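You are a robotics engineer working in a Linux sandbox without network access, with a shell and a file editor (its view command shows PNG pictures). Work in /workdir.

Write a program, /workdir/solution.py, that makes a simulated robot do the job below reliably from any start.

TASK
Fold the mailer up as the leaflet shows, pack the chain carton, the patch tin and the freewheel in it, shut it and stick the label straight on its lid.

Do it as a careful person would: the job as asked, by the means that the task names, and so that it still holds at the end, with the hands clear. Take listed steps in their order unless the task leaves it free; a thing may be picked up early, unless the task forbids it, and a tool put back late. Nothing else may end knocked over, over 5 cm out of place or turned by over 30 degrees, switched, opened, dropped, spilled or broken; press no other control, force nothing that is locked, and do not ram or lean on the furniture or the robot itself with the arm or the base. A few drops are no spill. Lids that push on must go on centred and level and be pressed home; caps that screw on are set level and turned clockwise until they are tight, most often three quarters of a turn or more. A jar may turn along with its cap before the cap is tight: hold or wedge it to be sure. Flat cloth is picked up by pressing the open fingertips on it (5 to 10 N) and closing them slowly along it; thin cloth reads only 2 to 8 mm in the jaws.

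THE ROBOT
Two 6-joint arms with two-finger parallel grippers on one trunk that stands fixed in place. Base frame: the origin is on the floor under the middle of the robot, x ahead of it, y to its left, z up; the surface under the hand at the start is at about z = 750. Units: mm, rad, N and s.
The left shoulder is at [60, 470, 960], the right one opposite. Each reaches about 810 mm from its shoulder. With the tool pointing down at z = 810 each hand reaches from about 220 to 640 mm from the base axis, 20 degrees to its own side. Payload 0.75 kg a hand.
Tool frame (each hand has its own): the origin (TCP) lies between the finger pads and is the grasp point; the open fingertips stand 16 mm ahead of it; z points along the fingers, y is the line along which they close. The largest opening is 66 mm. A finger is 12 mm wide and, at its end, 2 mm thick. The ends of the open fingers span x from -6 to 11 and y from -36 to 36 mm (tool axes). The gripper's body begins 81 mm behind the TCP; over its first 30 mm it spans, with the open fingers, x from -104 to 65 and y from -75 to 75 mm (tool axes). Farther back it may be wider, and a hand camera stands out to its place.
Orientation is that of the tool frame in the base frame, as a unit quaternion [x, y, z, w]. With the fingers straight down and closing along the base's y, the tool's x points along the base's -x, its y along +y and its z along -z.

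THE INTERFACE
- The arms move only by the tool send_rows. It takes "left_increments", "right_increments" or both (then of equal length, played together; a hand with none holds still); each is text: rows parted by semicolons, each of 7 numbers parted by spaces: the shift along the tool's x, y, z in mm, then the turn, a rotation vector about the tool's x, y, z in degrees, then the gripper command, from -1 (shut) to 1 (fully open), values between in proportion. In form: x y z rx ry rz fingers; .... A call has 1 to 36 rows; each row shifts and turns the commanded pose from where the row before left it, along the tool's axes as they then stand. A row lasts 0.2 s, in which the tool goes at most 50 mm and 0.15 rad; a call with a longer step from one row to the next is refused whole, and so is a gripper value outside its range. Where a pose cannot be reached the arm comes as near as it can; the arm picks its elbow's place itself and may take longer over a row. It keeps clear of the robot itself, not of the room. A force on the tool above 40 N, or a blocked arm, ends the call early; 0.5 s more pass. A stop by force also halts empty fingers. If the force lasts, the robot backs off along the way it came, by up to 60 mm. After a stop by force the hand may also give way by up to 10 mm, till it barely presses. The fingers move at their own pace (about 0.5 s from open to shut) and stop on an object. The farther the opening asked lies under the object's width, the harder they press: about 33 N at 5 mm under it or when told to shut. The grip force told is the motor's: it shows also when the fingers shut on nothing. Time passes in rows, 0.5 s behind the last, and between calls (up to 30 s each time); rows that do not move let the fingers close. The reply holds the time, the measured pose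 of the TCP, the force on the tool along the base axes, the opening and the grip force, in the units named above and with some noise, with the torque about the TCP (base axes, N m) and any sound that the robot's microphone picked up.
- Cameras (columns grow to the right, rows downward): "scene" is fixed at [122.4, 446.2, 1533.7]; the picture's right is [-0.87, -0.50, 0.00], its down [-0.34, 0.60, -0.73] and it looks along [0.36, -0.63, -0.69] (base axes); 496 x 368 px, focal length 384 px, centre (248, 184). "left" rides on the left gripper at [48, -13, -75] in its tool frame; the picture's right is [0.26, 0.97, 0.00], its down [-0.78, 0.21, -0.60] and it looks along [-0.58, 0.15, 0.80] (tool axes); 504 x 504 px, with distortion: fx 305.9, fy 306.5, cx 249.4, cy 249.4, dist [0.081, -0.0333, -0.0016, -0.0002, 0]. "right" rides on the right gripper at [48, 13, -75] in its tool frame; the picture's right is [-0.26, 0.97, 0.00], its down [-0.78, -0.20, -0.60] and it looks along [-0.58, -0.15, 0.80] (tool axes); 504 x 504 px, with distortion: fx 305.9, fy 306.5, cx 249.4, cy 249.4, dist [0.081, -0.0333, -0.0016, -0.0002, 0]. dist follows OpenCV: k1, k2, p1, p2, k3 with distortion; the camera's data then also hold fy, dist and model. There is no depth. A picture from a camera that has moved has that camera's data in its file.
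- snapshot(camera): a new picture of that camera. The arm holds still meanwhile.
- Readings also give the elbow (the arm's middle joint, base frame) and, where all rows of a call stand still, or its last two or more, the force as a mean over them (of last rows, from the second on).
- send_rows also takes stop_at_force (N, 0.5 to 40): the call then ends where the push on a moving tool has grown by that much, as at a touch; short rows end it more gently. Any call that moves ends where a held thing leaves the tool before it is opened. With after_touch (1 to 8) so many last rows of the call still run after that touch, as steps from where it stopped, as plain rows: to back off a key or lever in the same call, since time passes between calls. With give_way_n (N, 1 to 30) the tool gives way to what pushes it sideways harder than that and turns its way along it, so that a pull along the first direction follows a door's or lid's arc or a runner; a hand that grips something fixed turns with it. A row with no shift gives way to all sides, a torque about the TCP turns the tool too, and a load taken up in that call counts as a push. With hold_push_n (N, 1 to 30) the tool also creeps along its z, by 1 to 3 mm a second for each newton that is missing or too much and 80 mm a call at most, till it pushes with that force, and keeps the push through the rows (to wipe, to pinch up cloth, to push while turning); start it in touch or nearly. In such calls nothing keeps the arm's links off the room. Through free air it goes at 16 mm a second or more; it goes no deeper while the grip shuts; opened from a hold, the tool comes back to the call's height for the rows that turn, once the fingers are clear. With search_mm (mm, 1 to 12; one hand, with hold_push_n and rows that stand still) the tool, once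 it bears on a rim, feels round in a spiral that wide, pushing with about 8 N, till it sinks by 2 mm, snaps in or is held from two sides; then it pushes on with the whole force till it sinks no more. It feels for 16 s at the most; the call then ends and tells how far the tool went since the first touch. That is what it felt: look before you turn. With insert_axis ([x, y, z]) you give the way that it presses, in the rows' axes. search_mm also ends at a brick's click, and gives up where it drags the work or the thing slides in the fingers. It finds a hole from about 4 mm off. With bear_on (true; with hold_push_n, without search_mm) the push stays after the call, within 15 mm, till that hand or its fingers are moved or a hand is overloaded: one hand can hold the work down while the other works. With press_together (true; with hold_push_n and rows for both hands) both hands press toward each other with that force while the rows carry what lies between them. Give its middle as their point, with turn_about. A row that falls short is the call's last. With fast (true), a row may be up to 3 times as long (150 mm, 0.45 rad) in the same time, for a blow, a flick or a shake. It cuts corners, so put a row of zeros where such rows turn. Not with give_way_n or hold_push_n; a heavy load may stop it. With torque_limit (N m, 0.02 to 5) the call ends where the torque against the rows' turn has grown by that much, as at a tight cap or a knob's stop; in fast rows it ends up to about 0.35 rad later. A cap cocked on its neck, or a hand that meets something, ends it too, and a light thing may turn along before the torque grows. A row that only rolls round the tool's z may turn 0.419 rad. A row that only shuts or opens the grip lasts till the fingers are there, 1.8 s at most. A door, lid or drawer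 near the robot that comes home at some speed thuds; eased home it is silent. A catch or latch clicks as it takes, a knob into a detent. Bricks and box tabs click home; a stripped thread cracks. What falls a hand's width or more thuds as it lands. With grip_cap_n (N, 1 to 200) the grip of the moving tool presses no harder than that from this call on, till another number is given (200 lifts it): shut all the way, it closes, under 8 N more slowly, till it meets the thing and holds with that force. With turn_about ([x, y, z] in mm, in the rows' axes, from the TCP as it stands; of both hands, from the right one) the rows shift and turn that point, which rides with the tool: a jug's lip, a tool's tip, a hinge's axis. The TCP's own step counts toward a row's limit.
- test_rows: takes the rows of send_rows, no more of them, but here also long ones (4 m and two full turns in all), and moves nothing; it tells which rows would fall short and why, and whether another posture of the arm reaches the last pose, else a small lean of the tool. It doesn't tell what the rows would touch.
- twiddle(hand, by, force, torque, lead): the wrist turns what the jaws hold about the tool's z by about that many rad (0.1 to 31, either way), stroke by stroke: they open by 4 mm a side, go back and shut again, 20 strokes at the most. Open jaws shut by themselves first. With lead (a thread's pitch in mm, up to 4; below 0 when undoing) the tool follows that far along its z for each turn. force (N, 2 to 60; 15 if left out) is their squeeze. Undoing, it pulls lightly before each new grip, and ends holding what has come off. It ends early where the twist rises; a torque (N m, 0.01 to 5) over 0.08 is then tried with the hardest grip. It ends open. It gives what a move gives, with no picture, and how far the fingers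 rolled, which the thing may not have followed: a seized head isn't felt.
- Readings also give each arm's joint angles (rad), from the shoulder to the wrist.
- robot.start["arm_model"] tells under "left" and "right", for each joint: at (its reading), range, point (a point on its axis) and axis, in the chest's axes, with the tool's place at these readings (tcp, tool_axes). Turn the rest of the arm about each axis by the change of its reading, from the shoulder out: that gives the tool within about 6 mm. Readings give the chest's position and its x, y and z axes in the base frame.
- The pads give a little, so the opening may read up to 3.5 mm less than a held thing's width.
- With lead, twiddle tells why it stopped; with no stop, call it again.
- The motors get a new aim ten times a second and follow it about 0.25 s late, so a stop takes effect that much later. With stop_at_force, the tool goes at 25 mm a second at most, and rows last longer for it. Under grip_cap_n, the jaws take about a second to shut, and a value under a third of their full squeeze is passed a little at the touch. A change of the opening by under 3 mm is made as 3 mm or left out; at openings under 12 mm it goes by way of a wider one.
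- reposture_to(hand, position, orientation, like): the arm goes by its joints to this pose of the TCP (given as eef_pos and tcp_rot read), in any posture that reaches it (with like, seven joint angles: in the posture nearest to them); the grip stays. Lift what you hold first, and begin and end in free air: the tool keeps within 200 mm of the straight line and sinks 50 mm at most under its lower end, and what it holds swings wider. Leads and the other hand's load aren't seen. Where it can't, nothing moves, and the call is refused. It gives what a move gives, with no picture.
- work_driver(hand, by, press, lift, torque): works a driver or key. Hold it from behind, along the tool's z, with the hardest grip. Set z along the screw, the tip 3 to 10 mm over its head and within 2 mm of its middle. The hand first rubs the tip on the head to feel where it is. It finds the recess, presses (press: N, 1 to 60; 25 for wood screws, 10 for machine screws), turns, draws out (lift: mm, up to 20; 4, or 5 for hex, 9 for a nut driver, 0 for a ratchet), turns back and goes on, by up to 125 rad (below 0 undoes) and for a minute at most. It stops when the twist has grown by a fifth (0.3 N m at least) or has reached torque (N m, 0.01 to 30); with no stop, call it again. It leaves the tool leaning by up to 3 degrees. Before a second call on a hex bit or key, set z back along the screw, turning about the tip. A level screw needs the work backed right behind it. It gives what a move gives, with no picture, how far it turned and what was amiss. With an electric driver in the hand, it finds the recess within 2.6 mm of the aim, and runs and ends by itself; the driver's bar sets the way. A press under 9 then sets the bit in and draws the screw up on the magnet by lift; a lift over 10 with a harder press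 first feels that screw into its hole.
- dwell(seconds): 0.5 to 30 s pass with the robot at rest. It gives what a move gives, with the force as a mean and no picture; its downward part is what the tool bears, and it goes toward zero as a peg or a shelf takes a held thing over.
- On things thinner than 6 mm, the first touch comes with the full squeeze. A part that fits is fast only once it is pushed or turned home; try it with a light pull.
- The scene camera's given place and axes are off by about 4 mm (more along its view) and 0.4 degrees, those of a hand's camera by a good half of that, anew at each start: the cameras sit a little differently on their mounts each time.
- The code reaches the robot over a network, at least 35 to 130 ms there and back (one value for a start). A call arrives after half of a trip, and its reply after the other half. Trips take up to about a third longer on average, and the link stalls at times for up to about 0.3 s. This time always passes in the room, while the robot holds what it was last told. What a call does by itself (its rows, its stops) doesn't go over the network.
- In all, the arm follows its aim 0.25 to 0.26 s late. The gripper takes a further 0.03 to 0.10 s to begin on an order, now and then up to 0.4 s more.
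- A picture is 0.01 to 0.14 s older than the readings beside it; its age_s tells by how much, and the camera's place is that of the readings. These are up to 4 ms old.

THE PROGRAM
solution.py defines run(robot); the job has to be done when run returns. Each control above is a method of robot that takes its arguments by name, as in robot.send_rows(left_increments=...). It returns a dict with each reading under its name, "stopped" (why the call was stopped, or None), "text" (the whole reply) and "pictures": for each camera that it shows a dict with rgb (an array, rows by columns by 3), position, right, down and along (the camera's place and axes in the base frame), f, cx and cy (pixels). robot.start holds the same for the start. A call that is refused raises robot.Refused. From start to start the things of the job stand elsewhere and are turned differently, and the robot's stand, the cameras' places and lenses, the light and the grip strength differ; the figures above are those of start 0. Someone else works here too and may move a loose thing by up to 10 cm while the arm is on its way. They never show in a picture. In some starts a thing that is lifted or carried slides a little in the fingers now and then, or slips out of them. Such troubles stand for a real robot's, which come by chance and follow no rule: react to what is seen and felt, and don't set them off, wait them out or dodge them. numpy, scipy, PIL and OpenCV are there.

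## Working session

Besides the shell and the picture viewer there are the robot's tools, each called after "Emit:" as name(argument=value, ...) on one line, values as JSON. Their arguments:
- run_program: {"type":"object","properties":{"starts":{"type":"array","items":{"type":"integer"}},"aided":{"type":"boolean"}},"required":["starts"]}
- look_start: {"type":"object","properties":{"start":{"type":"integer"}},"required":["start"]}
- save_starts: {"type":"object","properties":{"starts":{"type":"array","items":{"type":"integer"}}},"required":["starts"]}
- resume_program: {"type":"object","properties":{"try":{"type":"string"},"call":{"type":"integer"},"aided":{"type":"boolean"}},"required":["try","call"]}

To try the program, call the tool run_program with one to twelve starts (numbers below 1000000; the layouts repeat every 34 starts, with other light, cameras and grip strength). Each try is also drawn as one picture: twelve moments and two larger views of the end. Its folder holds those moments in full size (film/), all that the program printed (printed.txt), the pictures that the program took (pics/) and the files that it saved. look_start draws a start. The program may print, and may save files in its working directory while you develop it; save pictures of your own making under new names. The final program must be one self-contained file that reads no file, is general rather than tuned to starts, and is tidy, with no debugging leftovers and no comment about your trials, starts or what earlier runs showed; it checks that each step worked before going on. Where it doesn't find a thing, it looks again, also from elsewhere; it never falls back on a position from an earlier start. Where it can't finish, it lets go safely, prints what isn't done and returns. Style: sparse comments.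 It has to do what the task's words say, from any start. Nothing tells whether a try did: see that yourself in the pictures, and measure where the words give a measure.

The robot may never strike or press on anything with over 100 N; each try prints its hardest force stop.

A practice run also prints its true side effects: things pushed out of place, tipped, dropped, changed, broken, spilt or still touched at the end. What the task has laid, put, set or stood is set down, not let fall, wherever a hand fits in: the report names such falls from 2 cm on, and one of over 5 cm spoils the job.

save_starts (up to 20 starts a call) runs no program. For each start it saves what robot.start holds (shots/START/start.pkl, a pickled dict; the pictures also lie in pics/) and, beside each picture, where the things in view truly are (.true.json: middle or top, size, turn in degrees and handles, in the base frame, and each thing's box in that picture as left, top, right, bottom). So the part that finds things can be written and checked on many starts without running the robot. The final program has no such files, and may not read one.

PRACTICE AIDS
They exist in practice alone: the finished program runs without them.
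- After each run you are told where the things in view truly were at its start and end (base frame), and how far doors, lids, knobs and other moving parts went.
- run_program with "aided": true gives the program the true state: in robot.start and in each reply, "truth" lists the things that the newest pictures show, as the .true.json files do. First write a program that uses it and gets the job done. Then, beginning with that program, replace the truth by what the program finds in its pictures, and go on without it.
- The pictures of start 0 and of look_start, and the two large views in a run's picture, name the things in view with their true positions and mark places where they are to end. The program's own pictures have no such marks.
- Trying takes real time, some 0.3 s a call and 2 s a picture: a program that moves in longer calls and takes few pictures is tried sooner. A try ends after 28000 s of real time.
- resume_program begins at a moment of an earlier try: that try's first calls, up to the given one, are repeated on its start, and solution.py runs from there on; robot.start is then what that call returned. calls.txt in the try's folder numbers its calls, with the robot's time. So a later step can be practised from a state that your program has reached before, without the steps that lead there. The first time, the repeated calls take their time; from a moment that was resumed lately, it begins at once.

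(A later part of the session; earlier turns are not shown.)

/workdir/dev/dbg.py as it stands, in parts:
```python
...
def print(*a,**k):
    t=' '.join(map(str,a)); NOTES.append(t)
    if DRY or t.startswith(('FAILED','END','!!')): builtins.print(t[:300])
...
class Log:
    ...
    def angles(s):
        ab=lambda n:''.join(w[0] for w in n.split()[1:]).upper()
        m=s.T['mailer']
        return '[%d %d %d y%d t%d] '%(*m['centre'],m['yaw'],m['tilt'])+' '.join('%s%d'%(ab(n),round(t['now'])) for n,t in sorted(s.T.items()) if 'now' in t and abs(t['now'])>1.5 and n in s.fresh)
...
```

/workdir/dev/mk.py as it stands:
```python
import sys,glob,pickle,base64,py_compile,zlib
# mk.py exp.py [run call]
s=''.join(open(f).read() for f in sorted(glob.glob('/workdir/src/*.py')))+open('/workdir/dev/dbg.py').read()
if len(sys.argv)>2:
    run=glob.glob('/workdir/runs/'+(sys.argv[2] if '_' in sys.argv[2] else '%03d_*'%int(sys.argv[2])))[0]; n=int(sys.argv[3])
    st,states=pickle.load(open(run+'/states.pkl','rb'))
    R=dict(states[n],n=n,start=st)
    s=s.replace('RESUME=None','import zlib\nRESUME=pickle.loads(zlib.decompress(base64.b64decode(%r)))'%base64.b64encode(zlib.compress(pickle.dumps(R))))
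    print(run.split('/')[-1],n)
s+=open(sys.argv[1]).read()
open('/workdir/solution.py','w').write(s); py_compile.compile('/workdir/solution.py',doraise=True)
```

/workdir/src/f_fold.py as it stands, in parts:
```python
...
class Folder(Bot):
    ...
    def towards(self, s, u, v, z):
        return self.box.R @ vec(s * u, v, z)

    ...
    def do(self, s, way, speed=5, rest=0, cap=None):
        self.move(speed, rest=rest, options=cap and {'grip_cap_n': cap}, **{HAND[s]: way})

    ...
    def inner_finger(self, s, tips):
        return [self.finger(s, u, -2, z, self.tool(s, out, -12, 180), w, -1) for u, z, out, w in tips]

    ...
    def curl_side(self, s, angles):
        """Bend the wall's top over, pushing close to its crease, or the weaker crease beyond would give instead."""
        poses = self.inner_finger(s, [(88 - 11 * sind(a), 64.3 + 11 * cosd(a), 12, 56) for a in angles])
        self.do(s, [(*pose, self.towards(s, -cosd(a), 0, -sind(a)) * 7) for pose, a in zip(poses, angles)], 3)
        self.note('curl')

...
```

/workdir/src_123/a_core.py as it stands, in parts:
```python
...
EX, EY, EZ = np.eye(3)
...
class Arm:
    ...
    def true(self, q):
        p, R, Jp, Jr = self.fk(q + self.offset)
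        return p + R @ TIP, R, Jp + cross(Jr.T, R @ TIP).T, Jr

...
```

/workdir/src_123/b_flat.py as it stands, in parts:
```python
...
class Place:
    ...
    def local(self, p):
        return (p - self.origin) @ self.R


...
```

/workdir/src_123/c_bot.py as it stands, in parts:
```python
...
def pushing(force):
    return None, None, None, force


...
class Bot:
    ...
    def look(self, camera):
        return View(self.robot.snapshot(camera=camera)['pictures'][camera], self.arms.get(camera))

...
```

```bash
cd /workdir && cat dev/dbg.py && cat dev/roll.py && python dev/roll.py '12[13]_*' 2>&1 | head -70 && cat dev/e48.py
```

```text
import pickle, base64, copy, re
CHECK=False
np.set_printoptions(suppress=True, precision=1, linewidth=220)
RESUME=None
import builtins
NOTES=[]
def print(*a,**k):
    t=' '.join(map(str,a)); NOTES.append(t)
    if DRY or t.startswith(('FAILED','END','!!')): builtins.print(t[:300])
DRY=False; QUIET=(); PEEK=()
def pk(v): return ('N',tuple(v)) if isinstance(v,Pinch) else ('P',v.xyt) if isinstance(v,Place) else {k:pk(x) for k,x in v.items()} if isinstance(v,dict) else v
def unpk(v): return Pinch(*v[1]) if isinstance(v,tuple) and len(v)==2 and isinstance(v[0],str) and v[0]=='N' else Place(*v[1]) if isinstance(v,tuple) and len(v)==2 and isinstance(v[0],str) and v[0]=='P' else {k:unpk(x) for k,x in v.items()} if isinstance(v,dict) else v
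class Log:
    def __init__(s, robot):
        s.r=robot; s.start=robot.start; s.Refused=robot.Refused; s.T={}; s.n=0; s.states={}; s.b=None; s.V={}; s.log=[]
        if RESUME:
            s.n=RESUME['n']; s.start=RESUME['start']; s.T=RESUME['T']
            for p in s.start['pictures'].values(): p.setdefault('rgb',np.full((504,504,3),40,np.uint8))
        s.see(robot.start); s.log.append((s.n,'start',{},robot.start))
    def see(s,r):
        for t in r.get('truth',[]): s.T[t['name']]=t
        s.fresh={t['name'] for t in r.get('truth',[])}
    def __getattr__(s, n):
        def f(**k):
            if n=='send_rows' and CHECK:
                t=s.r.test_rows(**{a:v for a,v in k.items() if a.endswith('increments')})['text']; s.n+=1
                if 'every row' not in t: print('!!',s.n+1,re.sub(r'(row \d+), [\d, ]*',r'\1.. ',t)[:170])
            r=getattr(s.r,n)(**k); s.n+=1; s.log.append((s.n,n,k,r if n=='snapshot' else {a:v for a,v in r.items() if a!='pictures'})); s.see(r); s.keep(); return r
        return f
    def keep(s):
        if s.b: s.states[s.n]=copy.deepcopy(dict(arms={h:vars(a) for h,a in s.b.arms.items()},V=s.V,T=s.T,mem={k:pk(v) for k,v in vars(s.b).items() if k not in ('robot','reply','arms')}))
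    def save(s):
        st=dict(s.start); st['pictures']={c:{k:v for k,v in p.items() if k!='rgb'} for c,p in st['pictures'].items()}
        open('notes.txt','w').write('\n'.join(NOTES)+'\n')
        pickle.dump(s.log,open('log.pkl','wb')); pickle.dump((st,s.states),open('states.pkl','wb'))
    def place(s):
        m=s.T['mailer']; return Place(m['centre'][0],m['centre'][1],np.radians(m['yaw']))
    def angles(s):
        ab=lambda n:''.join(w[0] for w in n.split()[1:]).upper()
        m=s.T['mailer']
        return '[%d %d %d y%d t%d] '%(*m['centre'],m['yaw'],m['tilt'])+' '.join('%s%d'%(ab(n),round(t['now'])) for n,t in sorted(s.T.items()) if 'now' in t and abs(t['now'])>1.5 and n in s.fresh)
def side(b,s='right'):
    T=b.robot.T; a=[T['mailer %s %s'%(s,x)]['now'] for x in ('outer wall','wall top','inner wall')]; c=np.cumsum(a)
    print('   tab u%.1f z%.1f'%(93.3+cosd(c)@[63,6.8,64.3],1.3+sind(c)@[63,6.8,64.3]))
def say(b,place,tag='',hands=HANDS):
    o='%d %s'%(b.robot.n,tag)
    for h in hands:
        a=b.arms[h]; o+=' %s %s e%s F%s w%.0f'%(h[0],place.local(a.pose[0]),(a.pose[0]-a.aim[0])@place.R,np.round(np.array(b.reply[h+'_force'])@place.R).astype(int),a.width)
    print(o,b.robot.angles() if 'mailer' in b.robot.T else '',' '.join(l[:70] for l in b.reply['text'].split('\n') if not l.startswith(('left','right','chest','clock'))))
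def guarded(f):
    def run(robot):
        raw=robot.start; robot=Log(robot); b=robot.b=Dev(robot)
        if RESUME:
            for h,a in b.arms.items(): vars(a).update({k:v for k,v in RESUME['arms'][h].items() if k!='eye'})
            robot.V=RESUME['V']; vars(b).update(unpk(RESUME.get('mem',{})))
            if 'left_eef_pos' in raw: b.update(raw)
        try: f(b,robot,robot.V)
        except Failed as e:
            import traceback; print('FAILED',robot.n,e,[f.name for f in traceback.extract_tb(e.__traceback__)][2:5])
        finally: print('END',robot.n,b.reply['clock'],robot.angles() if 'mailer' in robot.T else ''); robot.save()
    return run
NAMES={n:('mailer '+{'front':'front wall','back':'back wall','lid':'lid','flap':'tuck flap'}.get(n,n.replace('outer','outer wall').replace('inner','inner wall').replace('top','wall top').replace('wing','lid wing'))) for n in PANELS if n!='base'}
AB={n:''.join(w[0] for w in n.split()).upper() if ' ' in n else {'front':'F','back':'B','lid':'LID','flap':'FLAP'}.get(n) for n in PANELS}
AB.update({h+' '+e+' ear':h[0].upper()+e[0].upper() for h in HANDS for e in ('front','back')})
class Dev(Job):
    last='left'
    def note(s,tag,hands=None):
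        s.robot.keep()
        if tag.startswith('!!'): print('!!',s.robot.n,tag[3:230]); return
        if not DRY and (tag not in QUIET) and s.box:
            if tag in PEEK: s.look(s.last)
            say(s,s.box,tag,[h for h in HANDS if h==s.last] if hands is None else hands)
            if tag in ('squeezed','low','push') and 'mailer' in s.robot.T: side(s,s.last)
    def do(s,side,*a,**k):
        s.last=HAND[side]; Folder.do(s,side,*a,**k)
    def roll_side(s,x):
        if DRY: s.folds.update({HAND[x]+' '+n:0 for n in ('outer','top','inner')})
        Job.roll_side(s,x)
        if DRY: s.clicks=2
    def gauge(s,*a):
        Job.gauge(s,*a)
        if 'mailer' in s.robot.T:
            s.robot.V['d']=s.box.xyt-s.robot.place().xyt; print('cal',s.robot.V['d']*[1,1,57.3])
    def survey(s):
        v=Job.survey(s); print(s.robot.n,'survey',{n[:5]:(*p.xyt[:2].astype(int).tolist(),int(p.xyt[2]*57.3)) for n,p in s.items.items()}); return v
    def sense(s,*sides,**k):
        if DRY:
            s.stand_by(*sides,height=k.get('height',150)); s.swing(**{HAND[x]:[SECOND_VIEW,STAND_BY] for x in sides}); return []
        prior=s.box.xyt,dict(s.folds); s.score=0; s.views=0
        try: return Job.sense(s,*sides,**k)
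        finally:
            s.robot.V.setdefault('senses',[]).append((s.robot.n,s.views,*prior))
            o=''
            if 'mailer' in s.robot.T:
                s.look('scene'); e=(s.box.xyt-here(s).xyt)*[1,1,57.3]
                o='err %s '%e+' '.join('%s%+d'%(AB[n],s.folds[n]-s.robot.T[t]['now']) for n,t in NAMES.items() if t in s.robot.fresh and abs(s.folds[n]-s.robot.T[t]['now'])>5)
            s.note('== t%d v%d s%.2f %s |'%(s.reply['clock'],s.views,s.score,o),[])
def here(b):
    t=b.robot.place().xyt; return Place(*(t+b.robot.V.get('d',0)))
def item(b,n):
    t=b.robot.T[n]; return Place(*t['centre'][:2],np.radians(t['yaw']))
def inbox(b):
    for n in ITEMS:
        t=b.robot.T[n]; print('  ',n,b.box.local(vec(*t['centre'])),t['yaw']+90,t['tilt'],n in b.robot.fresh)
TRAY={'front':90,'back':90,**{h+' '+n:a for h in HANDS for n,a in (('outer',90),('top',86),('inner',94),('front ear',90),('back ear',90))}}
import sys,glob,re
for d in sorted(sum((glob.glob('/workdir/runs/'+g) for g in sys.argv[1:]),[])):
    try: L=open(d+'/notes.txt').read().split('\n')
    except: continue
    def a(l,n):
        m=re.search(r' %s(-?\d+)'%n,l); return m.group(1) if m else '-'
    def e(l): return [float(x) for x in re.search(r' e\[([^\]]*)\]',l).group(1).split()]
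    def p(l): return [float(x) for x in re.search(r' [lr] \[([^\]]*)\]',l).group(1).split()]
    i=next((i for i,l in enumerate(L) if re.match(r'\d+ stop l',l)),None)
    if i is None: continue
    o='%s stop B%s z%.0f e%.0f| eased B%s dz%.0f F%s|'%(d.split('/')[-1].replace('start',''),a(L[i],'BW'),p(L[i])[2],e(L[i])[2],a(L[i+1],'BW'),p(L[i+1])[2]-p(L[i])[2],a(L[i],'FW'))
    R=[l for l in L[i:] if re.match(r'\d+ \w+ r ',l)]
    j=next((k for k,l in enumerate(R) if ' squeezed ' in l),len(R)-1)
    for l in R[:j+1][:4]+[R[j]]:
        t=l.split()[1]
        o+=' %s%s/%s,%.0f'%(t[0],a(l,'RWT'),a(l,'RIW'),e(l)[2]) if t!='upright' else ' U%s'%a(l,'ROW')
    k=next((k for k,l in enumerate(R) if k>j and l.split()[1] not in ('low','push')),len(R))
    pu=[l for l in R[j:k] if ' push ' in l]
    o+=' | pushes %d topz %.0f'%(len(pu),p(pu[-1])[2] if pu else 0)
    Q=[l for l in L[i:] if re.match(r'\d+ \w+ l ',l)]
    c=[l for l in Q if ' curl ' in l][:1]; s=[l for l in Q if ' squeezed ' in l][:1]; pu=[l for l in Q if ' push ' in l]
    o+=' || L '+' '.join('%s/%s,%.0f'%(a(l,'LWT'),a(l,'LIW'),e(l)[2]) for l in c+s)+' p%d z%.0f'%(len(pu),p(pu[-1])[2] if pu else 0)
    print(o)
121_204 stop B92 z26 e-4| eased B90 dz2 F88| U82 c38/39,4 c85/31,0 i98/36,-0 s71/103,0 | pushes 2 topz 67 || L 56/13,4 74/98,5 p2 z67
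121_213 stop B92 z27 e-3| eased B90 dz2 F88| U84 c46/26,4 c91/20,0 i92/25,6 s75/97,3 | pushes 2 topz 68 || L -/14,2 -/91,4 p2 z67
121_215 stop B90 z32 e1| eased B86 dz2 F89| U84 c34/46,4 c80/40,-0 i88/44,0 s74/98,3 | pushes 2 topz 68 || L 62/11,1 74/98,5 p2 z67
121_216 stop B83 z34 e4| eased B79 dz2 F88| U84 c46/29,4 c93/22,1 i99/30,2 s75/97,3 | pushes 2 topz 68 || L 51/25,3 76/95,5 p2 z68
121_217 stop B87 z32 e2| eased B84 dz2 F89| U83 c43/32,4 c87/26,1 i98/30,1 s77/93,3 | pushes 2 topz 68 || L -/32,1 -/84,3 p2 z66
121_218 stop B92 z28 e-3| eased B90 dz2 F85| U84 c48/27,3 c92/21,1 i96/35,1 s75/96,2 | pushes 2 topz 68 || L 49/20,3 78/91,5 p2 z67
121_219 stop B92 z28 e-3| eased B89 dz2 F88| U82 c37/34,5 c92/26,0 i98/34,1 s74/98,3 | pushes 2 topz 68 || L 49/31,2 78/92,4 p2 z68
121_221 stop B87 z31 e1| eased B84 dz1 F88| U83 c51/26,2 c87/24,1 i83/37,5 s80/99,0 | pushes 2 topz 67 || L 38/30,3 76/95,6 p2 z39
121_232 stop B92 z29 e-2| eased B88 dz2 F88| U90 c64/6,1 c93/6,3 i86/35,7 s72/102,2 | pushes 2 topz 68 || L 63/9,1 75/96,4 p2 z68
121_236 stop B89 z33 e3| eased B85 dz2 F89| U90 c42/10,6 c98/7,2 i98/18,8 s72/102,2 | pushes 2 topz 68 || L 52/34,2 75/97,4 p2 z67
121_237 stop B92 z26 e-4| eased B91 dz0 F89| U82 c32/40,6 c86/32,-0 i98/35,-0 s74/99,3 | pushes 2 topz 67 || L 47/37,3 70/106,0 p2 z67
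123_254 stop B92 z29 e-2| eased B88 dz2 F88| U81 c17/65,6 c56/75,2 i69/74,-1 s69/105,1 | pushes 2 topz 69 || L -/34,2 -/94,4 p2 z67
123_256 stop B80 z38 e7| eased B78 dz2 F90| U90 c64/11,3 c99/10,1 i98/23,4 s75/96,4 | pushes 2 topz 68 || L 40/33,3 80/89,7 p2 z67
123_257 stop B83 z32 e1| eased B79 dz2 F89| U80 c15/52,7 c61/54,3 i76/53,3 s73/99,4 | pushes 2 topz 68 || L 65/20,-0 76/95,4 p2 z67
123_258 stop B86 z34 e4| eased B82 dz2 F88| U90 c58/12,4 c98/8,1 i97/22,5 s70/108,0 | pushes 2 topz 69 || L 48/35,2 73/98,3 p2 z67
123_259 stop B86 z32 e2| eased B82 dz2 F89| U82 c37/36,5 c87/29,1 i86/36,5 s76/94,3 | pushes 2 topz 67 || L 48/19,3 77/93,6 p2 z67
123_260 stop B83 z34 e4| eased B79 dz2 F89| U83 c22/63,4 c59/64,1 i77/59,-1 s74/97,2 | pushes 2 topz 68 || L 58/33,1 75/96,3 p2 z68
123_261 stop B82 z34 e4| eased B77 dz2 F85| U84 c49/24,3 c76/23,4 i74/29,13 s70/107,0 | pushes 5 topz 60 || L  p0 z0
123_262 stop B87 z33 e2| eased B83 dz2 F88| U81 c16/51,7 c50/56,5 i74/54,3 s74/98,5 | pushes 2 topz 67 || L 67/10,-0 75/97,4 p2 z67
123_263 stop B92 z28 e-3| eased B88 dz3 F90| U84 c47/37,3 c88/29,-1 i98/33,-1 s69/109,0 | pushes 2 topz 67 || L 58/25,2 74/99,5 p2 z68
123_264 stop B88 z32 e2| eased B84 dz2 F88| U83 c16/57,7 c17/105,3 i13/120,1 s45/126,0 | pushes 5 topz 65 || L  p0 z0
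123_265 stop B84 z34 e3| eased B81 dz2 F88| U- c-/-,-4 c-/-,-6 i-/-,-5 s-/-,-1 | pushes 5 topz 42 || L  p0 z0
123_266 stop B92 z24 e-7| eased B92 dz-1 F88| U46 c74/36,0 c80/34,4 i76/38,14 s114/58,0 | pushes 5 topz 40 || L  p0 z0
QUIET=()
@guarded
def run(b,robot,V):
    b.fold()
    b.fill()
    b.close()
    b.label()
```

```bash
cd /workdir && cat src/j_job.py && sed -n 1,92p src/d_box.py
```

```text
class Job(Labeller):
    def __init__(self, robot):
        super().__init__(robot)
        self.spot, self.ready = None, False

    def gauge(self, views, guess, reach, turn):
        """Measure the flat blank from several postures, and with it how the arms' readings are off."""
        shots, place = [], None
        for h, postures in views.items():
            for q in postures:
                self.swing(**{h: [q]})
                found = measure_blank(self.look(h), *((place, 75, 14) if place else (guess, reach, turn)))
                if found:
                    shots.append(found[0])
                    place = place or found[1]
            self.swing(**{h: [PARK]})
        if min(sum(view.arm is arm for view, _, _ in shots) for arm in self.arms.values()) < 2:
            raise Failed('the flat mailer is not to be seen')
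        self.box = calibrate(shots, place)
        for arm in self.arms.values():
            arm.settle()

    def find_blank(self, guess):
        for q in FIRST_VIEWS['right'][1::-1] + FIRST_VIEWS['right'][2:]:
            self.swing(right=[q])
            found = measure_blank(self.look('right'), guess, 120, 30)
            if found:
                self.box = locate(found[0])
                return
        raise Failed('the flat mailer is not to be seen')

    def slide_blank(self, spot):
        """Slide the flat blank to a spot with a fingertip of each hand."""
        left = min(vec((-120, 85, 4), (-190, 0, 4), (-120, -85, 4)),
                   key=lambda p: self.from_shoulder(-1, self.box(p)) + 3 * max(290 - self.box(p)[0], 0) - p[1] / 2)
        miss = spot.xyt - self.box.xyt
        miss[:2] += 4 * unit(miss[:2])
        places = [Place(*(self.box.xyt + miss * f)) for f in np.linspace(0, 1, 6)]
        ways = {HAND[s]: [(at(p), self.leaning(s, at(p))) for at in places] for s, p in ((-1, left), (1, (115, 85, 4)))}
        self.hop(110, **{h: (way[0][0] + 20 * EZ, way[0][1], 0) for h, way in ways.items()})
        self.move(10, **{h: [way[0], pushing(-7 * EZ)] for h, way in ways.items()})
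        self.move(10, 3, 1, **{h: way[1:] for h, way in ways.items()})
        self.go(25, **{h: [EASE, (w[-1][0] + 60 * EZ,), (w[-1][0] + 90 * EZ, None, 66)] for h, w in ways.items()})

    def lay_out(self):
        """Clear the table and draw the flat blank to the spot that both hands reach."""
        self.swing(left=[PARK], right=[PARK])
        if not self.box:
            self.gauge(dict(reversed(FIRST_VIEWS.items())), Place(340, -150, -np.pi / 2), 160, 50)
        else:
            self.find_blank(self.box)
        feeder = self.find_label().flat(grid(np.linspace(-30, 100, 8), (-60, 60)).reshape(-1, 2))
        self.swing(right=[PARK])
        views = self.survey()
        back = room_behind(views, self.items.values())
        self.left_edge = table_end(views, np.arange(280, 600, 3), np.arange(200, 440, 3))
        x = min(back - 298, 348)
        y = (feeder[:, 1] + np.interp(feeder[:, 0] - x, (25, 90, 130), (335, 275, 200))).max()
        self.spot = Place(x, np.clip(y, -25, 10), -np.pi / 2)
        self.note('room %d %d %d spot %s' % (back, self.left_edge, self.wall, self.spot.origin))
        for _ in range(6):
            self.clear_table(self.spot)
            self.swing(left=[PARK], right=[PARK])
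            miss = self.spot.xyt - self.box.xyt
            if -5 < miss[0] < 6 and abs(miss[1]) < 9 and abs(miss[2]) < np.radians(2.5):
                return self.gauge({h: CLOSE_VIEWS + (STAND_BY,) for h in HANDS}, self.box, 60, 12)
            self.slide_blank(self.spot)
            self.swing(left=[PARK], right=[PARK])
            self.find_blank(self.spot)
            self.note('drawn')
        raise Failed('the flat mailer does not slide into place')

    def grasp_mailer(self):
        """Get a hold to slide the mailer by, as suits its state. Gives the hands that hold, and their way to let go."""
        if self.folds['lid'] > 72:
            for s in (-1, 1):
                self.hold(s, 70, -5, (35, 5, -118), LID + 2, 8)
        elif self.rolled[-1] and self.folds['lid'] > 12:
            self.hop(120, **{h: (self.at(s, 150, 6, 40), self.tool(s, 45, 6, 90), 50) for h, s in SIDE.items()})
            self.move(8, rest=1, **{h: [(self.at(s, 96, 0, 40),), pushing(self.towards(s, -7, 0, 0))]
                                    for h, s in SIDE.items()})
            return {h: self.spot.R @ vec(20 * s, 0, 0) for h, s in SIDE.items()}
        elif self.rolled[1]:
            self.hold_side(1, push=0)
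            return {'right': 0 * EZ}
        else:
            for s in (-1, 1):
                raised = self.folds[HAND[s] + ' outer'] > 10
                self.hold(s, *(45, 4, (15, -15, 177)) if raised else (125, 0, (25, 0, -80)), push=8)
        return dict.fromkeys(HANDS, 12 * EZ)

    def centre(self):
        """Slide the mailer back to its spot if it has wandered."""
        for _ in range(3):
            miss, leeway = self.box.xyt - self.spot.xyt, .6 if self.folds['lid'] > 72 else 1
            near = (max(-10, 322 - self.spot.xyt[0]) < miss[0] < 13 and abs(miss[1]) < 20 * leeway
                    and abs(miss[2]) < np.radians(6) * leeway)
            if near or self.label_pinch or self.label_laid:
                return
            self.back_off()
            releases, places = self.grasp_mailer(), course(self.box, self.spot)[1:]
            grips = {h: self.arms[h].aim for h in releases}
            self.move(10, 3, 1, **{h: [(at(self.box.local(p)), at.R @ self.box.R.T @ R) for at in places]
                                   for h, (p, R) in grips.items()})
            self.move(10, **{h: [EASE, (self.arms[h].aim[0] + away,)] for h, away in releases.items()})
            self.box = self.spot
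            self.back_off()
            self.sense(1, -1)
            self.note('centred')

    def back_off(self):
        """Let go and draw the hands back along their fingers, the one that holds the mailer down last."""
        self.put_back()
        for h in sorted(HANDS, key=lambda h: h not in self.busy):
            arm, springy = self.arms[h], self.squeezed[SIDE[h]] and not self.rolled[SIDE[h]]
            arm.opening = 0 if h == 'right' and self.label_pinch else 66 if springy else min(arm.width + 18, 66)
            step = -15 if arm.pose[0][2] < TABLE + 230 else 0
            shifts = [0] * 3 + [step] * (4 + springy) + [0]
            rows = '; '.join('0 0 %d 0 0 0 %.3f' % (z, arm.opening / 33 - 1) for z in shifts)
            for _ in range(3):
                self.update(self.robot.send_rows(**{h + '_increments': rows}, grip_cap_n=200))
                if not self.reply['stopped']:
                    break
            arm.settle()
        self.stand_by(*[-1] if self.label_pinch else [1, -1])

    def work(self, step, *args, loose=(), tries=4):
        """Do a step. After a mishap let go, look at what has become of things, and go on from there."""
        for attempt in range(tries):
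            try:
                if attempt:
                    self.back_off()
                    self.look_again(loose, attempt)
                if self.ready:
                    self.centre()
                return step(*args)
            except Failed as trouble:
                self.note('!! %s %s: %s' % (step.__name__, args, trouble))
                if attempt == tries - 1:
                    raise
                print('Trying again: %s.' % trouble)

    def look_again(self, loose, attempt):
        self.items = {}
        if self.ready:
            may_tip = self.folds['back'] and not self.rolled[1]
            tipped = [{'base': -a, 'back': a, 'lid': 0, 'flap': 0} for a in range(12, 57, 11) if may_tip]
            self.sense(*[-1] if self.label_pinch else [1, -1], loose=loose, doubt=True, guesses=tipped)
        if self.folds['base']:
            self.right_mailer(loose)
        elif self.rolled[-1] and self.folds['lid'] < -12 and len(self.packed) < len(ITEMS):
            self.look_inside()
        elif self.ready and not self.rolled[-1] and attempt > 1:
            self.clear_table(self.spot)

    def right_mailer(self, loose):
        """Let go with its back wall half bent, the mailer may tip onto its lid. Press it down by its flat side."""
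        self.folds['base'] = 0
        self.reach(-1, (self.at(-1, 135, 12, 80), self.tool(-1, 25, 0, -80), 0), 150)
        self.do(-1, [(self.at(-1, 135, 12, 5),), pushing(-8 * EZ)], 4)
        self.sense(1, loose=loose, doubt=True)

    def fold(self):
        self.work(self.lay_out, tries=6)
        self.ready = True
        for s in (1, -1):
            self.work(self.fold_back_ear, s, loose=[HAND[s] + ' back ear'])
        front = ['front', 'left front ear', 'right front ear']
        self.work(self.raise_front, loose=front)
        self.work(self.overfold_front, loose=front)
        for s in (-1, 1):
            self.work(self.fold_front_ear, s, loose=front)
        for s, roll in ((1, self.roll_right_side), (-1, self.roll_left_side)):
            self.work(self.lift_side, s, loose=[HAND[s] + ' outer', HAND[s] + ' inner'])
            self.clicks = 0
            self.work(roll, loose=[HAND[s] + ' outer'] + ['back', 'left back ear'] * (s == 1))

    def fill(self):
        self.spot = Place(350, *self.spot.xyt[1:])
        self.work(self.bend_lid_back)
        self.items = {}
        for name in ITEMS:
            self.work(self.pack, name, tries=7)

    def close(self):
        self.work(self.shut, loose=['left wing', 'right wing'])

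    def label(self):
        self.spot = self.label_spot()
        self.work(self.stick_label)
        self.inspect_label()

    def give_up(self):
        with suppress(Exception):
            if self.label_pinch:
                self.return_label()
        self.label_pinch = None
        with suppress(Exception):
            self.put_back()
        with suppress(Exception):
            self.back_off()


def run(robot):
    job = Job(robot)
    stages = {'folded': job.fold, 'packed': job.fill, 'shut': job.close, 'labelled': job.label}
    for name, stage in list(stages.items()):
        try:
            stage()
        except Exception as trouble:
            job.give_up()
            print('Stopped, as %s. Not done: the mailer is not %s.' % (trouble, ', not '.join(stages)))
            return
        del stages[name]
    print('The mailer is folded, packed, shut and labelled.')


def mailer_panels():
    """name: (parent, point on the crease, direction away from the crease, outline in the flat blank)"""
    def both(half):
        return half + [(-u, v) for u, v in half[::-1]]

    panels = {
        'base': (None, (0, 56.5), (0, 1), both([(93.3, -56.5), (93.3, 56.5)])),
        'front': ('base', (0, -56.5), (0, -1),
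                  both([(4, -109.6), (9, -114), (10.5, -119.3), (90.3, -119.3), (90.3, -56.5)])),
        'back': ('base', (0, 56.5), (0, 1), both([(90.3, 56.5), (90.3, 119.4)])),
        'lid': ('back', (0, 119.4), (0, 1), both([(82.3, 119.4), (82.3, 229.1)])),
        'flap': ('lid', (0, 229.1), (0, 1),
                 both([(77.5, 229.1), (77.5, 255), (76.5, 273), (70.5, 281.5), (60, 287.3)]))}
    ear = [(90, 60), (139.5, 60), (142.5, 63), (142.5, 102), (118.5, 116), (90, 118)]
    sides = {
        'front ear': ('front', 90, [(u, -v) for u, v in ear]),
        'back ear': ('back', 90, ear),
        'outer': ('base', 93.3, [(93.3, -58), (156.3, -58), (156.3, 58), (93.3, 58)]),
        'top': ('outer', 156.3, [(156.3, -54), (163.1, -53.5), (163.1, 53.5), (156.3, 54)]),
        'inner': ('top', 163.1, [(163.1, -53.5), (224.3, -50.5), (224.3, 50.5), (163.1, 53.5)]),
        'wing': ('lid', 82,
                 [(82, 121.5), (93, 123.5), (104, 129), (115, 139), (136.3, 169.5), (136.3, 204.3), (82, 223)])}
    for h, s in SIDE.items():
        for name, (parent, crease, outline) in sides.items():
            parent = h + ' ' + parent if parent in sides else parent
            panels[h + ' ' + name] = parent, (crease * s, 0), (s, 0), [(u * s, v) for u, v in outline]
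    return {name: (parent, vec(*at, CARD / 2), vec(*away, 0), np.array(outline, float))
            for name, (parent, at, away, outline) in panels.items()}


PANELS = mailer_panels()


def panel_frames(place, folds):
    """For each panel (t, R), so that t + R @ p is where the point p of the flat blank lies. Folds are in degrees."""
    frames = {None: (place.origin, place.R)}
    for name, (parent, at, away, _) in PANELS.items():
        t, R = frames[parent]
        Q = R @ rot(np.cross(away, EZ), folds.get(name, 0))
        frames[name] = t + R @ at - Q @ at, Q
    return frames


def panel_edges():
    """Points along every panel's outline, with their directions; creases count for the panel nearer the base."""
    points, names = [], []
    for name, (parent, at, away, outline) in PANELS.items():
        for a, b in zip(outline, np.roll(outline, -1, 0)):
            length = np.linalg.norm(b - a)
            if length > 9 and not (parent and np.abs(np.array([a, b]) @ away[:2] - at @ away).max() < .1):
                count = int(length / 6)
                points += [(*(a + (b - a) * (i + .5) / count), CARD / 2, *(b - a) / length, 0) for i in range(count)]
                names += [name] * count
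    return np.array(points).reshape(-1, 2, 3), np.array(names)


EDGES, EDGE_PANELS = panel_edges()
PANEL_MAP = np.full((620, 620), -1, np.int32)
for number, (*_, corners) in enumerate(PANELS.values()):
    cv2.fillPoly(PANEL_MAP, [np.round(corners + 310).astype(np.int32)], number)


def carried_by(name):
    """A panel and all that hangs on it."""
    return [name] + [n for child, (parent, *_) in PANELS.items() if parent == name for n in carried_by(child)]


def outline_points(place, folds):
    frames = panel_frames(place, folds)
    return np.vstack([t + EDGES[EDGE_PANELS == name, 0] @ R.T for name, (t, R) in frames.items() if name])


def visible_edges(eye, place, folds, names):
    """The points and directions of these panels' edges, and which of them no other panel hides."""
    frames = panel_frames(place, folds)
    points, along = [], []
    for name in names:
        t, R = frames[name]
        edges = EDGES[EDGE_PANELS == name]
        points.append(t + edges[:, 0] @ R.T + R[:, 2] * np.sign((eye - t) @ R[:, 2]) * CARD / 2)
        along.append(edges[:, 1] @ R.T)
    points = np.vstack(points)
    open_to_view = np.ones(len(points), bool)
    for number, name in enumerate(PANELS):
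        t, R = frames[name]
        a, b = (points - t) @ R, (eye - t) @ R
        share = (CARD / 2 - a[:, 2]) / (b[2] - a[:, 2] + 1e-9)
        i, j = np.clip(np.round(a + share[:, None] * (b - a))[:, :2].T + 310, 0, 619).astype(int)
        open_to_view &= (PANEL_MAP[j, i] != number) | (share * np.linalg.norm(b - a, axis=1) < 3) | (share > 1)
    return points, np.vstack(along), open_to_view
```

```bash
cd /workdir && for r in 123_start264 123_start254 123_start257 123_start260 123_start262 123_start259 123_start263 123_start256 123_start258 121_start213 121_start221; do echo $r; grep -E '^[0-9]+ (upright|curl|inside) r ' runs/$r/notes.txt | head -3 | sed -E 's/ L[A-Z]+-?[0-9]+//g; s/ R[BF]E-?[0-9]+//g; s/ FW[0-9]+//' | cut -c1-200;  grep -E '^[0-9]+ (upright|curl|inside) l ' runs/$r/notes.txt | head -2 | sed -E 's/ R[A-Z]+-?[0-9]+//g; s/ L[BF]E-?[0-9]+//g; s/ FW[0-9]+//' | cut -c1-200; done; cat runs/124*/printed.txt runs/125*/printed.txt | cut -c1-200
```

```text
123_start264
240 upright r [128.6  -1.4  86.6] e[2.  0.1 1.4] F[ 7 -5  2] w56 [348 -37 754 y-87 t2] RIW16 ROW83 RWT4 
242 curl r [104.1  -0.2  71.5] e[-2.3  1.2  6.7] F[ 9 -6 13] w55 [347 -34 751 y-87 t0] RIW57 RLW-5 ROW90 RWT16 
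244 curl r [103.7  -0.6  60.4] e[-0.7  0.7  2.8] F[-2  1  8] w56 [347 -34 751 y-87 t0] RIW105 ROW90 RWT17 
123_start254
229 upright r [128.8  -0.3  85.7] e[2.2 1.2 0.5] F[ 6 -5  3] w56 [354 -32 752 y-88 t1] RIW24 ROW81 RWT3 
231 curl r [102.8   0.7  70.4] e[-3.5  2.1  5.6] F[10 -6 12] w56 [353 -29 751 y-88 t0] RIW65 RLW-4 ROW90 RWT17 
233 curl r [102.8   0.2  59.4] e[-1.6  1.6  1.8] F[ 0 -1  8] w56 [353 -29 751 y-88 t0] RIW75 ROW89 RWT56 
273 upright l [-127.8    0.3   86.2] e[-1.2  1.8  1. ] F[-9 -4  3] w56 [358 -36 751 y-88 t0] LIW20 LOW84 
274 curl l [-105.1   -1.4   66.6] e[1.3 0.  1.8] F[-9 -3  5] w56 [358 -36 751 y-88 t0] LIW34 LOW90 
123_start257
229 upright r [127.7  -0.8  86.3] e[1.1 0.7 1.2] F[ 7 -4  3] w56 [360 -35 753 y-89 t1] RIW21 ROW80 RWT4 
231 curl r [103.3  -0.3  71.9] e[-3.1  1.1  7.1] F[ 9 -5 12] w56 [358 -32 751 y-88 t0] RIW52 RLW-5 ROW90 RWT15 
233 curl r [102.1  -0.8  60.6] e[-2.3  0.6  3. ] F[-1  1  8] w56 [358 -32 752 y-89 t0] RIW54 ROW88 RWT61 
291 upright l [-127.3    0.7   85.1] e[-0.7  2.2 -0.1] F[-7 -5  3] w56 [349 -27 751 y-91 t0] LIW12 LOW83 LWT10 
292 curl l [-105.3   -0.5   64.7] e[ 1.1  0.8 -0.1] F[-8 -4  7] w55 [349 -27 751 y-91 t0] LIW20 LOW90 LWT65 
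123_start260
242 upright r [126.2   0.7  85.6] e[-0.4  2.1  0.4] F[ 5 -4  1] w56 [351 -25 753 y-87 t1] RIW27 ROW83 RWT4 
244 curl r [102.9   0.3  68.8] e[-3.5  1.7  4. ] F[ 8 -5 13] w55 [350 -23 751 y-88 t0] RIW63 RLW-4 ROW90 RWT22 
246 curl r [102.1   0.1  58.3] e[-2.3  1.5  0.8] F[-1  2  8] w56 [350 -23 751 y-88 t0] RIW64 ROW90 RWT59 
285 upright l [-128.7    0.7   85.8] e[-2.1  2.2  0.6] F[-8 -5  2] w56 [354 -28 751 y-89 t0] LIW21 LOW82 LWT5 
286 curl l [-106.2   -1.6   65.6] e[ 0.2 -0.2  0.8] F[-9 -3  7] w55 [354 -28 751 y-89 t0] LIW33 LOW90 LWT58 
123_start262
234 upright r [128.5  -0.8  86.8] e[1.9 0.7 1.6] F[ 6 -4  3] w55 [358 -29 753 y-90 t1] RIW21 ROW81 RWT4 
236 curl r [104.4  -0.9  71.9] e[-2.   0.5  7.1] F[10 -5 12] w55 [358 -27 751 y-90 t0] RIW51 RLW-6 ROW90 RWT16 
238 curl r [101.8  -1.4  62.2] e[-2.6  0.   4.7] F[-1  2  8] w56 [358 -27 751 y-90 t0] RIW56 ROW89 RWT50 
277 upright l [-129.1    1.6   86.2] e[-2.5  3.1  1. ] F[-8 -4  1] w56 [364 -33 751 y-89 t0] LIW5 LOW81 LWT17 
278 curl l [-103.8   -0.8   64.7] e[ 2.6  0.6 -0.2] F[-10  -5   4] w56 [364 -33 751 y-89 t0] LIW10 LOW90 LWT67 
123_start259
286 upright r [126.7  -2.2  85.7] e[ 0.2 -0.7  0.6] F[ 7 -5  2] w55 [358 -20 753 y-89 t2] RIW18 ROW82 RWT5 
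288 curl r [101.7  -1.7  70.2] e[-4.7 -0.3  5.3] F[ 7 -4 12] w55 [357 -17 751 y-89 t0] RIW36 RLW-4 ROW90 RWT37 
290 curl r [102.4  -2.   58.2] e[-2.  -0.6  0.6] F[-2  1  8] w56 [357 -17 751 y-89 t0] RIW29 ROW87 RWT87 
348 upright l [-128.4    0.1   87.2] e[-1.9  1.6  2.1] F[-7 -3  1] w56 [342 -26 751 y-89 t0] LIW13 LOW76 LWT16 
349 curl l [-103.9   -2.7   68. ] e[ 2.5 -1.3  3.2] F[-6 -2  7] w56 [342 -26 751 y-89 t0] LIW19 LOW90 LWT48 
123_start263
242 upright r [128.4  -0.9  85. ] e[ 1.8  0.6 -0.2] F[ 6 -4  3] w56 [364 -31 751 y-90 t0] RIW17 ROW84 RWT4 
244 curl r [103.9  -0.6  67.5] e[-2.5  0.8  2.7] F[ 9 -6 10] w55 [364 -31 751 y-89 t0] RIW37 RLW-4 ROW90 RWT47 
246 curl r [103.4  -0.8  57. ] e[-1.   0.5 -0.6] F[-1  2  8] w56 [364 -31 751 y-90 t0] RIW29 ROW90 RWT88 
304 upright l [-126.1    1.1   85.9] e[0.5 2.6 0.7] F[-6 -5  2] w56 [355 -27 751 y-91 t0] LIW16 LOW82 LWT4 
305 curl l [-101.6    0.1   66.8] e[4.8 1.4 2. ] F[-8 -5  7] w56 [355 -27 751 y-91 t0] LIW25 LOW90 LWT58 
123_start256
261 upright r [128.9  -2.4  85.7] e[ 2.4 -0.9  0.5] F[ 7 -5  2] w56 [359 -37 754 y-90 t2] RIW6 ROW90 RWT4 
263 curl r [105.5  -2.   67.7] e[-0.9 -0.6  2.9] F[10 -6 11] w56 [357 -33 751 y-91 t0] RIW11 RLW-3 ROW90 RWT64 
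265 curl r [104.8  -2.1  58.5] e[ 0.3 -0.7  1. ] F[ 3 -4 10] w56 [357 -33 751 y-91 t0] RIW10 ROW90 RWT99 
304 upright l [-130.3    2.1   84.1] e[-3.7  3.5 -1. ] F[-7 -5  2] w56 [363 -36 751 y-91 t0] LIW23 LOW76 LWT6 
305 curl l [-104.8   -0.4   68.3] e[1.6 1.  3.4] F[-9 -4  9] w56 [363 -36 751 y-91 t0] LIW33 LOW90 LWT40 
123_start258
276 upright r [128.3  -0.4  85.3] e[1.7 1.1 0.2] F[ 7 -5  2] w56 [359 -31 753 y-90 t1] RIW6 ROW90 RWT2 
278 curl r [105.2  -0.5  69. ] e[-1.2  0.9  4.1] F[10 -5 11] w56 [358 -28 751 y-90 t0] RIW12 RLW-4 ROW90 RWT58 
280 curl r [104.   -1.1  58.9] e[-0.4  0.3  1.3] F[ 0 -1 10] w56 [358 -28 751 y-90 t0] RIW8 ROW90 RWT98 
319 upright l [-127.7    0.2   86.4] e[-1.1  1.7  1.3] F[-9 -5  2] w56 [357 -31 751 y-91 t0] LIW20 LOW83 LWT6 
320 curl l [-104.2   -1.2   66.8] e[2.2 0.2 2. ] F[-8 -3  7] w56 [357 -31 751 y-91 t0] LIW35 LOW90 LWT48 
121_start213
239 upright r [127.    1.   84.5] e[ 0.4  2.5 -0.7] F[ 6 -5  3] w56 [358 -33 752 y-92 t1] RIW12 ROW84 RWT7 stops so far: 1, the hardest at 40 N
241 curl r [102.    1.6  68.7] e[-4.3  3.   3.9] F[ 7 -4 11] w56 [358 -31 751 y-92 t0] RIW26 RLW-4 ROW90 RWT46 stops so far: 1, the hardest at 40 N
243 curl r [101.7   1.3  58. ] e[-2.8  2.7  0.5] F[-3  0  7] w56 [358 -31 751 y-92 t0] RIW20 ROW88 RWT91 stops so far: 1, the hardest at 40 N
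282 upright l [-129.1    1.6   85.6] e[-2.5  3.   0.4] F[-7 -5  2] w56 [359 -37 751 y-93 t0] LIW8 LOW79 stops so far: 1, the hardest at 40 N
283 curl l [-103.4   -0.6   66.4] e[3.  0.8 1.6] F[-7 -5  5] w56 [359 -37 751 y-93 t0] LIW14 LOW90 stops so far: 1, the hardest at 40 N
121_start221
240 upright r [128.3  -0.1  85.9] e[1.7 1.4 0.7] F[ 6 -4  3] w56 [342 -17 754 y-90 t1] RIW17 ROW83 RWT4 
242 curl r [103.6  -0.3  67. ] e[-2.8  1.   2.2] F[ 8 -3  8] w56 [341 -14 751 y-90 t0] RIW26 ROW90 RWT51 
244 curl r [102.8  -0.2  58.4] e[-1.7  1.2  0.8] F[-2  1  9] w56 [341 -14 751 y-90 t0] RIW24 ROW90 RWT87 
302 upright l [-126.5   -0.1   86.1] e[0.1 1.4 0.9] F[-7 -4  3] w56 [330 -23 751 y-90 t0] LIW22 LOW75 LWT7 
303 curl l [-100.9   -2.3   67.5] e[ 5.5 -0.9  2.6] F[-10  -6   8] w56 [331 -23 751 y-90 t0] LIW30 LOW90 LWT38 
aim 96 72 tip [98.5 -1.6 72.8] [-1.  2.  5.] [347 -34 752 y-86 t0] RIW15 ROW86 RWT3
aim 95 56 tip [92.   0.5 72.3] [ 6. -6. 24.] [348 -34 751 y-86 t0] RIW13 ROW91 RWT3
aim 93 56 tip [88.   2.2 72.4] [ 18. -12.  18.] [349 -32 751 y-86 t0] RIW13 ROW91 RWT11
aim 88.0 56.0 tip [80.6  3.4 72.2] [18. -9. 18.] [351 -28 751 y-86 t0] RIW13 ROW94 RWT13
aim 88.0 58.5 tip [80.5  3.3 72.2] [10.  0.  4.] [351 -28 751 y-86 t0] RIW13 ROW94 RWT13
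aim 88.0 61.0 tip [80.9  2.5 72.1] [ 8. -0.  1.] [350 -27 751 y-87 t0] RIW13 ROW94 RWT10
aim 88.0 63.5 tip [80.4  0.8 72.3] [ 8. -0. -1.] [349 -27 751 y-87 t0] RIW13 ROW93 RWT9
aim 88.0 66.0 tip [80.2 -2.1 72.2] [ 6. -1. -4.] [348 -26 751 y-88 t0] RIW13 ROW93 RWT8
aim 88.0 68.5 tip [80.4 -3.6 72.5] [ 5. -1. -4.] [347 -26 752 y-89 t0] RIW13 ROW92 RWT7
aim 88.0 71.0 tip [80.5 -4.  74.1] [ 3. -0. -6.] [347 -25 752 y-89 t1] RIW13 ROW92 RWT6
aim 88.0 73.5 tip [80.2 -4.8 75.6] [ 3.  0. -7.] [346 -25 753 y-89 t1] RIW13 ROW92 RWT5
aim 88.0 76.0 tip [79.5 -6.3 77.4] [ 3. -0. -7.] [346 -25 754 y-90 t2] RIW13 ROW92 RWT4
aim 88.0 78.5 tip [79.1 -7.5 79.5] [ 3. -1. -8.] [345 -25 755 y-90 t2] RIW13 ROW91 RWT4
END 267 697.0 [345 -25 755 y-90 t2] LBE95 LFE90 LOW2 RBE102 RFE105 RIW13 ROW91 RWT4
low [105.3  -2.4  76.4] [-2.  1.  4.] [346 -34 753 y-87 t1] RIW15 ROW81 RWT3
(-15,) [89.1 -4.  78. ] [12. -7.  2.] [346 -34 754 y-87 t2] RIW13 ROW91 RWT6
(15,) [85.5 -4.5 75.2] [14. -7.  3.] [346 -30 753 y-88 t1] RIW13 ROW91 RWT8
(35,) [84.  -4.  72.6] [17. -8.  8.] [346 -28 751 y-88 t0] RIW13 ROW91 RWT11
(55,) [82.6 -3.  72.6] [ 17. -10.  13.] [347 -28 751 y-88 t0] RIW13 ROW91 RWT14
(75, 95) [79.7 -1.5 72.5] [ 13. -11.  22.] [348 -27 751 y-88 t0] RIW13 ROW93 RWT16
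END 253 690.0 [348 -27 751 y-88 t0] LBE92 LFE90 RBE127 RIW13 ROW93 RWT16
```

```bash
cd /workdir && for r in 123_start256 123_start258 121_start232 123_start264 123_start254; do echo $r; grep -E '^[0-9]+ (closed|pried|side|swung) r ' runs/$r/notes.txt | tail -5 | sed -E 's/ L[A-Z]+-?[0-9]+//g; s/ R[BF]E-?[0-9]+//g; s/ FW[0-9]+//' | cut -c1-160; grep -E '^[0-9]+ (eased) l ' runs/$r/notes.txt | head -1 | sed -E 's/ L[A-Z]+-?[0-9]+//g; s/ R[BF]E-?[0-9]+//g; s/ FW[0-9]+//' | cut -c1-160; done
```

```text
123_start256
206 closed r [203.6 -14.4   4.8] e[8.  0.6 1.5] F[ 21 -11  19] w52 [362 -28 751 y-90 t0] 
207 pried r [180.6 -14.7  50.5] e[1.8 0.3 2.2] F[11 -6  1] w40 [364 -25 751 y-91 t0] RIW-10 ROW54 RWT-49 
209 side r [202.7 -15.4  18.8] e[ 0.5 -0.4  1.5] F[-1  2  4] w58 [364 -25 751 y-91 t0] ROW23 RWT-24 
210 swung r [130.3 -14.1 116.6] e[ 2.1  0.9 -1.8] F[ 2 -1 -6] w58 [364 -25 751 y-91 t0] RIW5 ROW59 RWT-4 
211 side r [ 65.2 -13.9  62.9] e[ 8.9  2.8 -2.1] F[19 -9  8] w60 [364 -26 751 y-91 t0] ROW91 RWT-15 
252 eased l [-89.9  25.6  39.4] e[-0.9 -2.1 -1. ] F[-4 -3  0] w2 [355 -36 751 y-91 t0] BW78 ROW47 
123_start258
240 closed r [204.4 -14.6   5. ] e[8.8 0.4 1.7] F[ 23 -10  18] w51 [356 -32 751 y-89 t0] 
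241 pried r [179.8 -15.   51.3] e[1.  0.1 3. ] F[ 9 -5  0] w40 [358 -30 751 y-90 t0] RIW-11 ROW55 RWT-49 
243 side r [202.3 -15.   17.4] e[0.1 0.  0.1] F[-2  1  2] w58 [357 -30 751 y-90 t0] ROW25 RWT-24 
244 swung r [130.5 -14.2 117.5] e[ 2.3  0.8 -1. ] F[ 1  0 -6] w58 [357 -30 751 y-90 t0] RIW5 ROW60 RWT-6 
245 side r [ 65.5 -14.6  62.1] e[ 9.1  2.  -2.9] F[17 -8  6] w59 [357 -30 751 y-90 t0] ROW91 RWT-17 
270 eased l [-90.9  24.2  36.3] e[-0.5 -0.4 -0.9] F[-2 -1  0] w2 [357 -30 751 y-90 t0] BW82 ROW48 
121_start232
237 swung r [129.2 -12.9 116.6] e[ 1.   2.1 -1.8] F[ 1 -1 -6] w58 [348 -34 751 y-89 t0] ROW66 RWT-14 
238 side r [ 65.  -12.9  61.2] e[ 8.7  3.8 -3.9] F[18 -8  6] w59 [348 -34 751 y-89 t0] ROW91 RWT-16 
270 side r [202.2 -14.2  19.3] e[0.  0.8 2. ] F[-1  2  3] w58 [348 -34 751 y-89 t0] ROW27 RWT-22 
271 swung r [130.4 -13.9 120.9] e[2.2 1.1 2.5] F[ 2 -1 -6] w58 [348 -34 751 y-89 t0] ROW66 RWT-13 
272 side r [ 65.  -14.1  64.5] e[ 8.7  2.5 -0.5] F[17 -8  5] w59 [349 -34 751 y-89 t0] ROW91 RWT-16 
297 eased l [-93.8  21.6  31.1] e[-0.7 -0.9 -0.7] F[-1  0  0] w2 [348 -33 751 y-88 t0] BW88 ROW49 
123_start264
208 closed r [198.3 -13.6   4.2] e[2.7 1.4 0.9] F[13 -9 10] w53 [348 -35 751 y-87 t0] 
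209 pried r [180.5 -13.5  49.5] e[1.7 1.5 1.2] F[10 -5 -1] w52 [349 -35 751 y-87 t0] RIW31 RWT15 
211 side r [201.7 -13.8  18.8] e[-0.4  1.2  1.5] F[-1  2  3] w58 [349 -35 751 y-87 t0] RIW10 
212 swung r [129.8 -13.8 116.7] e[ 1.6  1.2 -1.7] F[ 1 -2 -6] w59 [349 -35 751 y-87 t0] RIW23 ROW46 RWT8 
213 side r [ 65.2 -13.8  62.6] e[ 8.9  2.9 -2.5] F[18 -9  7] w60 [349 -35 751 y-87 t0] RIW12 ROW91 
234 eased l [-91.4  24.6  34.4] e[-0.3 -0.6 -0.9] F[-2 -1  0] w2 [348 -36 751 y-86 t0] BW84 ROW49 
123_start254
197 closed r [200.2 -14.    5.1] e[4.6 1.  1.8] F[ 18 -10  14] w52 [353 -34 751 y-89 t0] 
198 pried r [181.5 -13.4  52.6] e[2.7 1.6 4.3] F[13 -7  5] w46 [354 -33 751 y-89 t0] RIW44 RWT7 
200 side r [202.  -15.   16.8] e[-0.2  0.  -0.5] F[-1  1  2] w58 [354 -33 751 y-89 t0] RIW18 
201 swung r [130.5 -13.7 117.6] e[ 2.3  1.3 -0.9] F[ 1 -1 -6] w58 [354 -33 751 y-89 t0] RIW34 ROW40 RWT9 
202 side r [ 66.4 -13.9  62.3] e[10.1  2.7 -2.8] F[18 -9  7] w60 [354 -33 751 y-89 t0] RIW18 ROW91 
223 eased l [-93.9  21.4  31.1] e[-1.  -0.6 -0.8] F[0 3 1] w2 [354 -32 751 y-88 t0] BW88 ROW49 
```

```bash
cd /workdir && cat > dev/e69.py <<'E'
QUIET=('curl',)
Z0=82
@guarded
def run(b,robot,V):
    s=1; arm=b.arms['right']; true=b.box
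    def tip():
        p,R=arm.pose; across=R[:,1]*np.sign(R[:,1]@b.towards(s,-1,0,0)); return true.local(p+across*28)*[s,1,1]
    def say(t):
        b.look('scene'); builtins.print(t,tip()[::2],np.round(np.array(b.reply['right_force'])@b.box.R)[::2],re.sub(r' [LF]\w+| R[BF]E\w+','',robot.angles()))
    b.do(-1,[pushing(-22*EZ)],rest=2)
    b.do(s,b.inner_finger(s,[(109,90,12,56),(107,Z0,12,56)]),4,rest=1); say('low')
    for u,z,f,g in ((92,Z0-1,7,0),(86,Z0-2,10,0),(81,Z0-5,10,1),(77,Z0-10,7,4)):
        b.do(s,[(*b.inner_finger(s,[(u,z,12,56)])[0],b.towards(s,-f,0,-g))],3); say(u)
    b.curl_side(s,(75,95)); say('end')
E
python dev/mk.py dev/e69.py 123_start264 240
```

```text
123_start264 240
```

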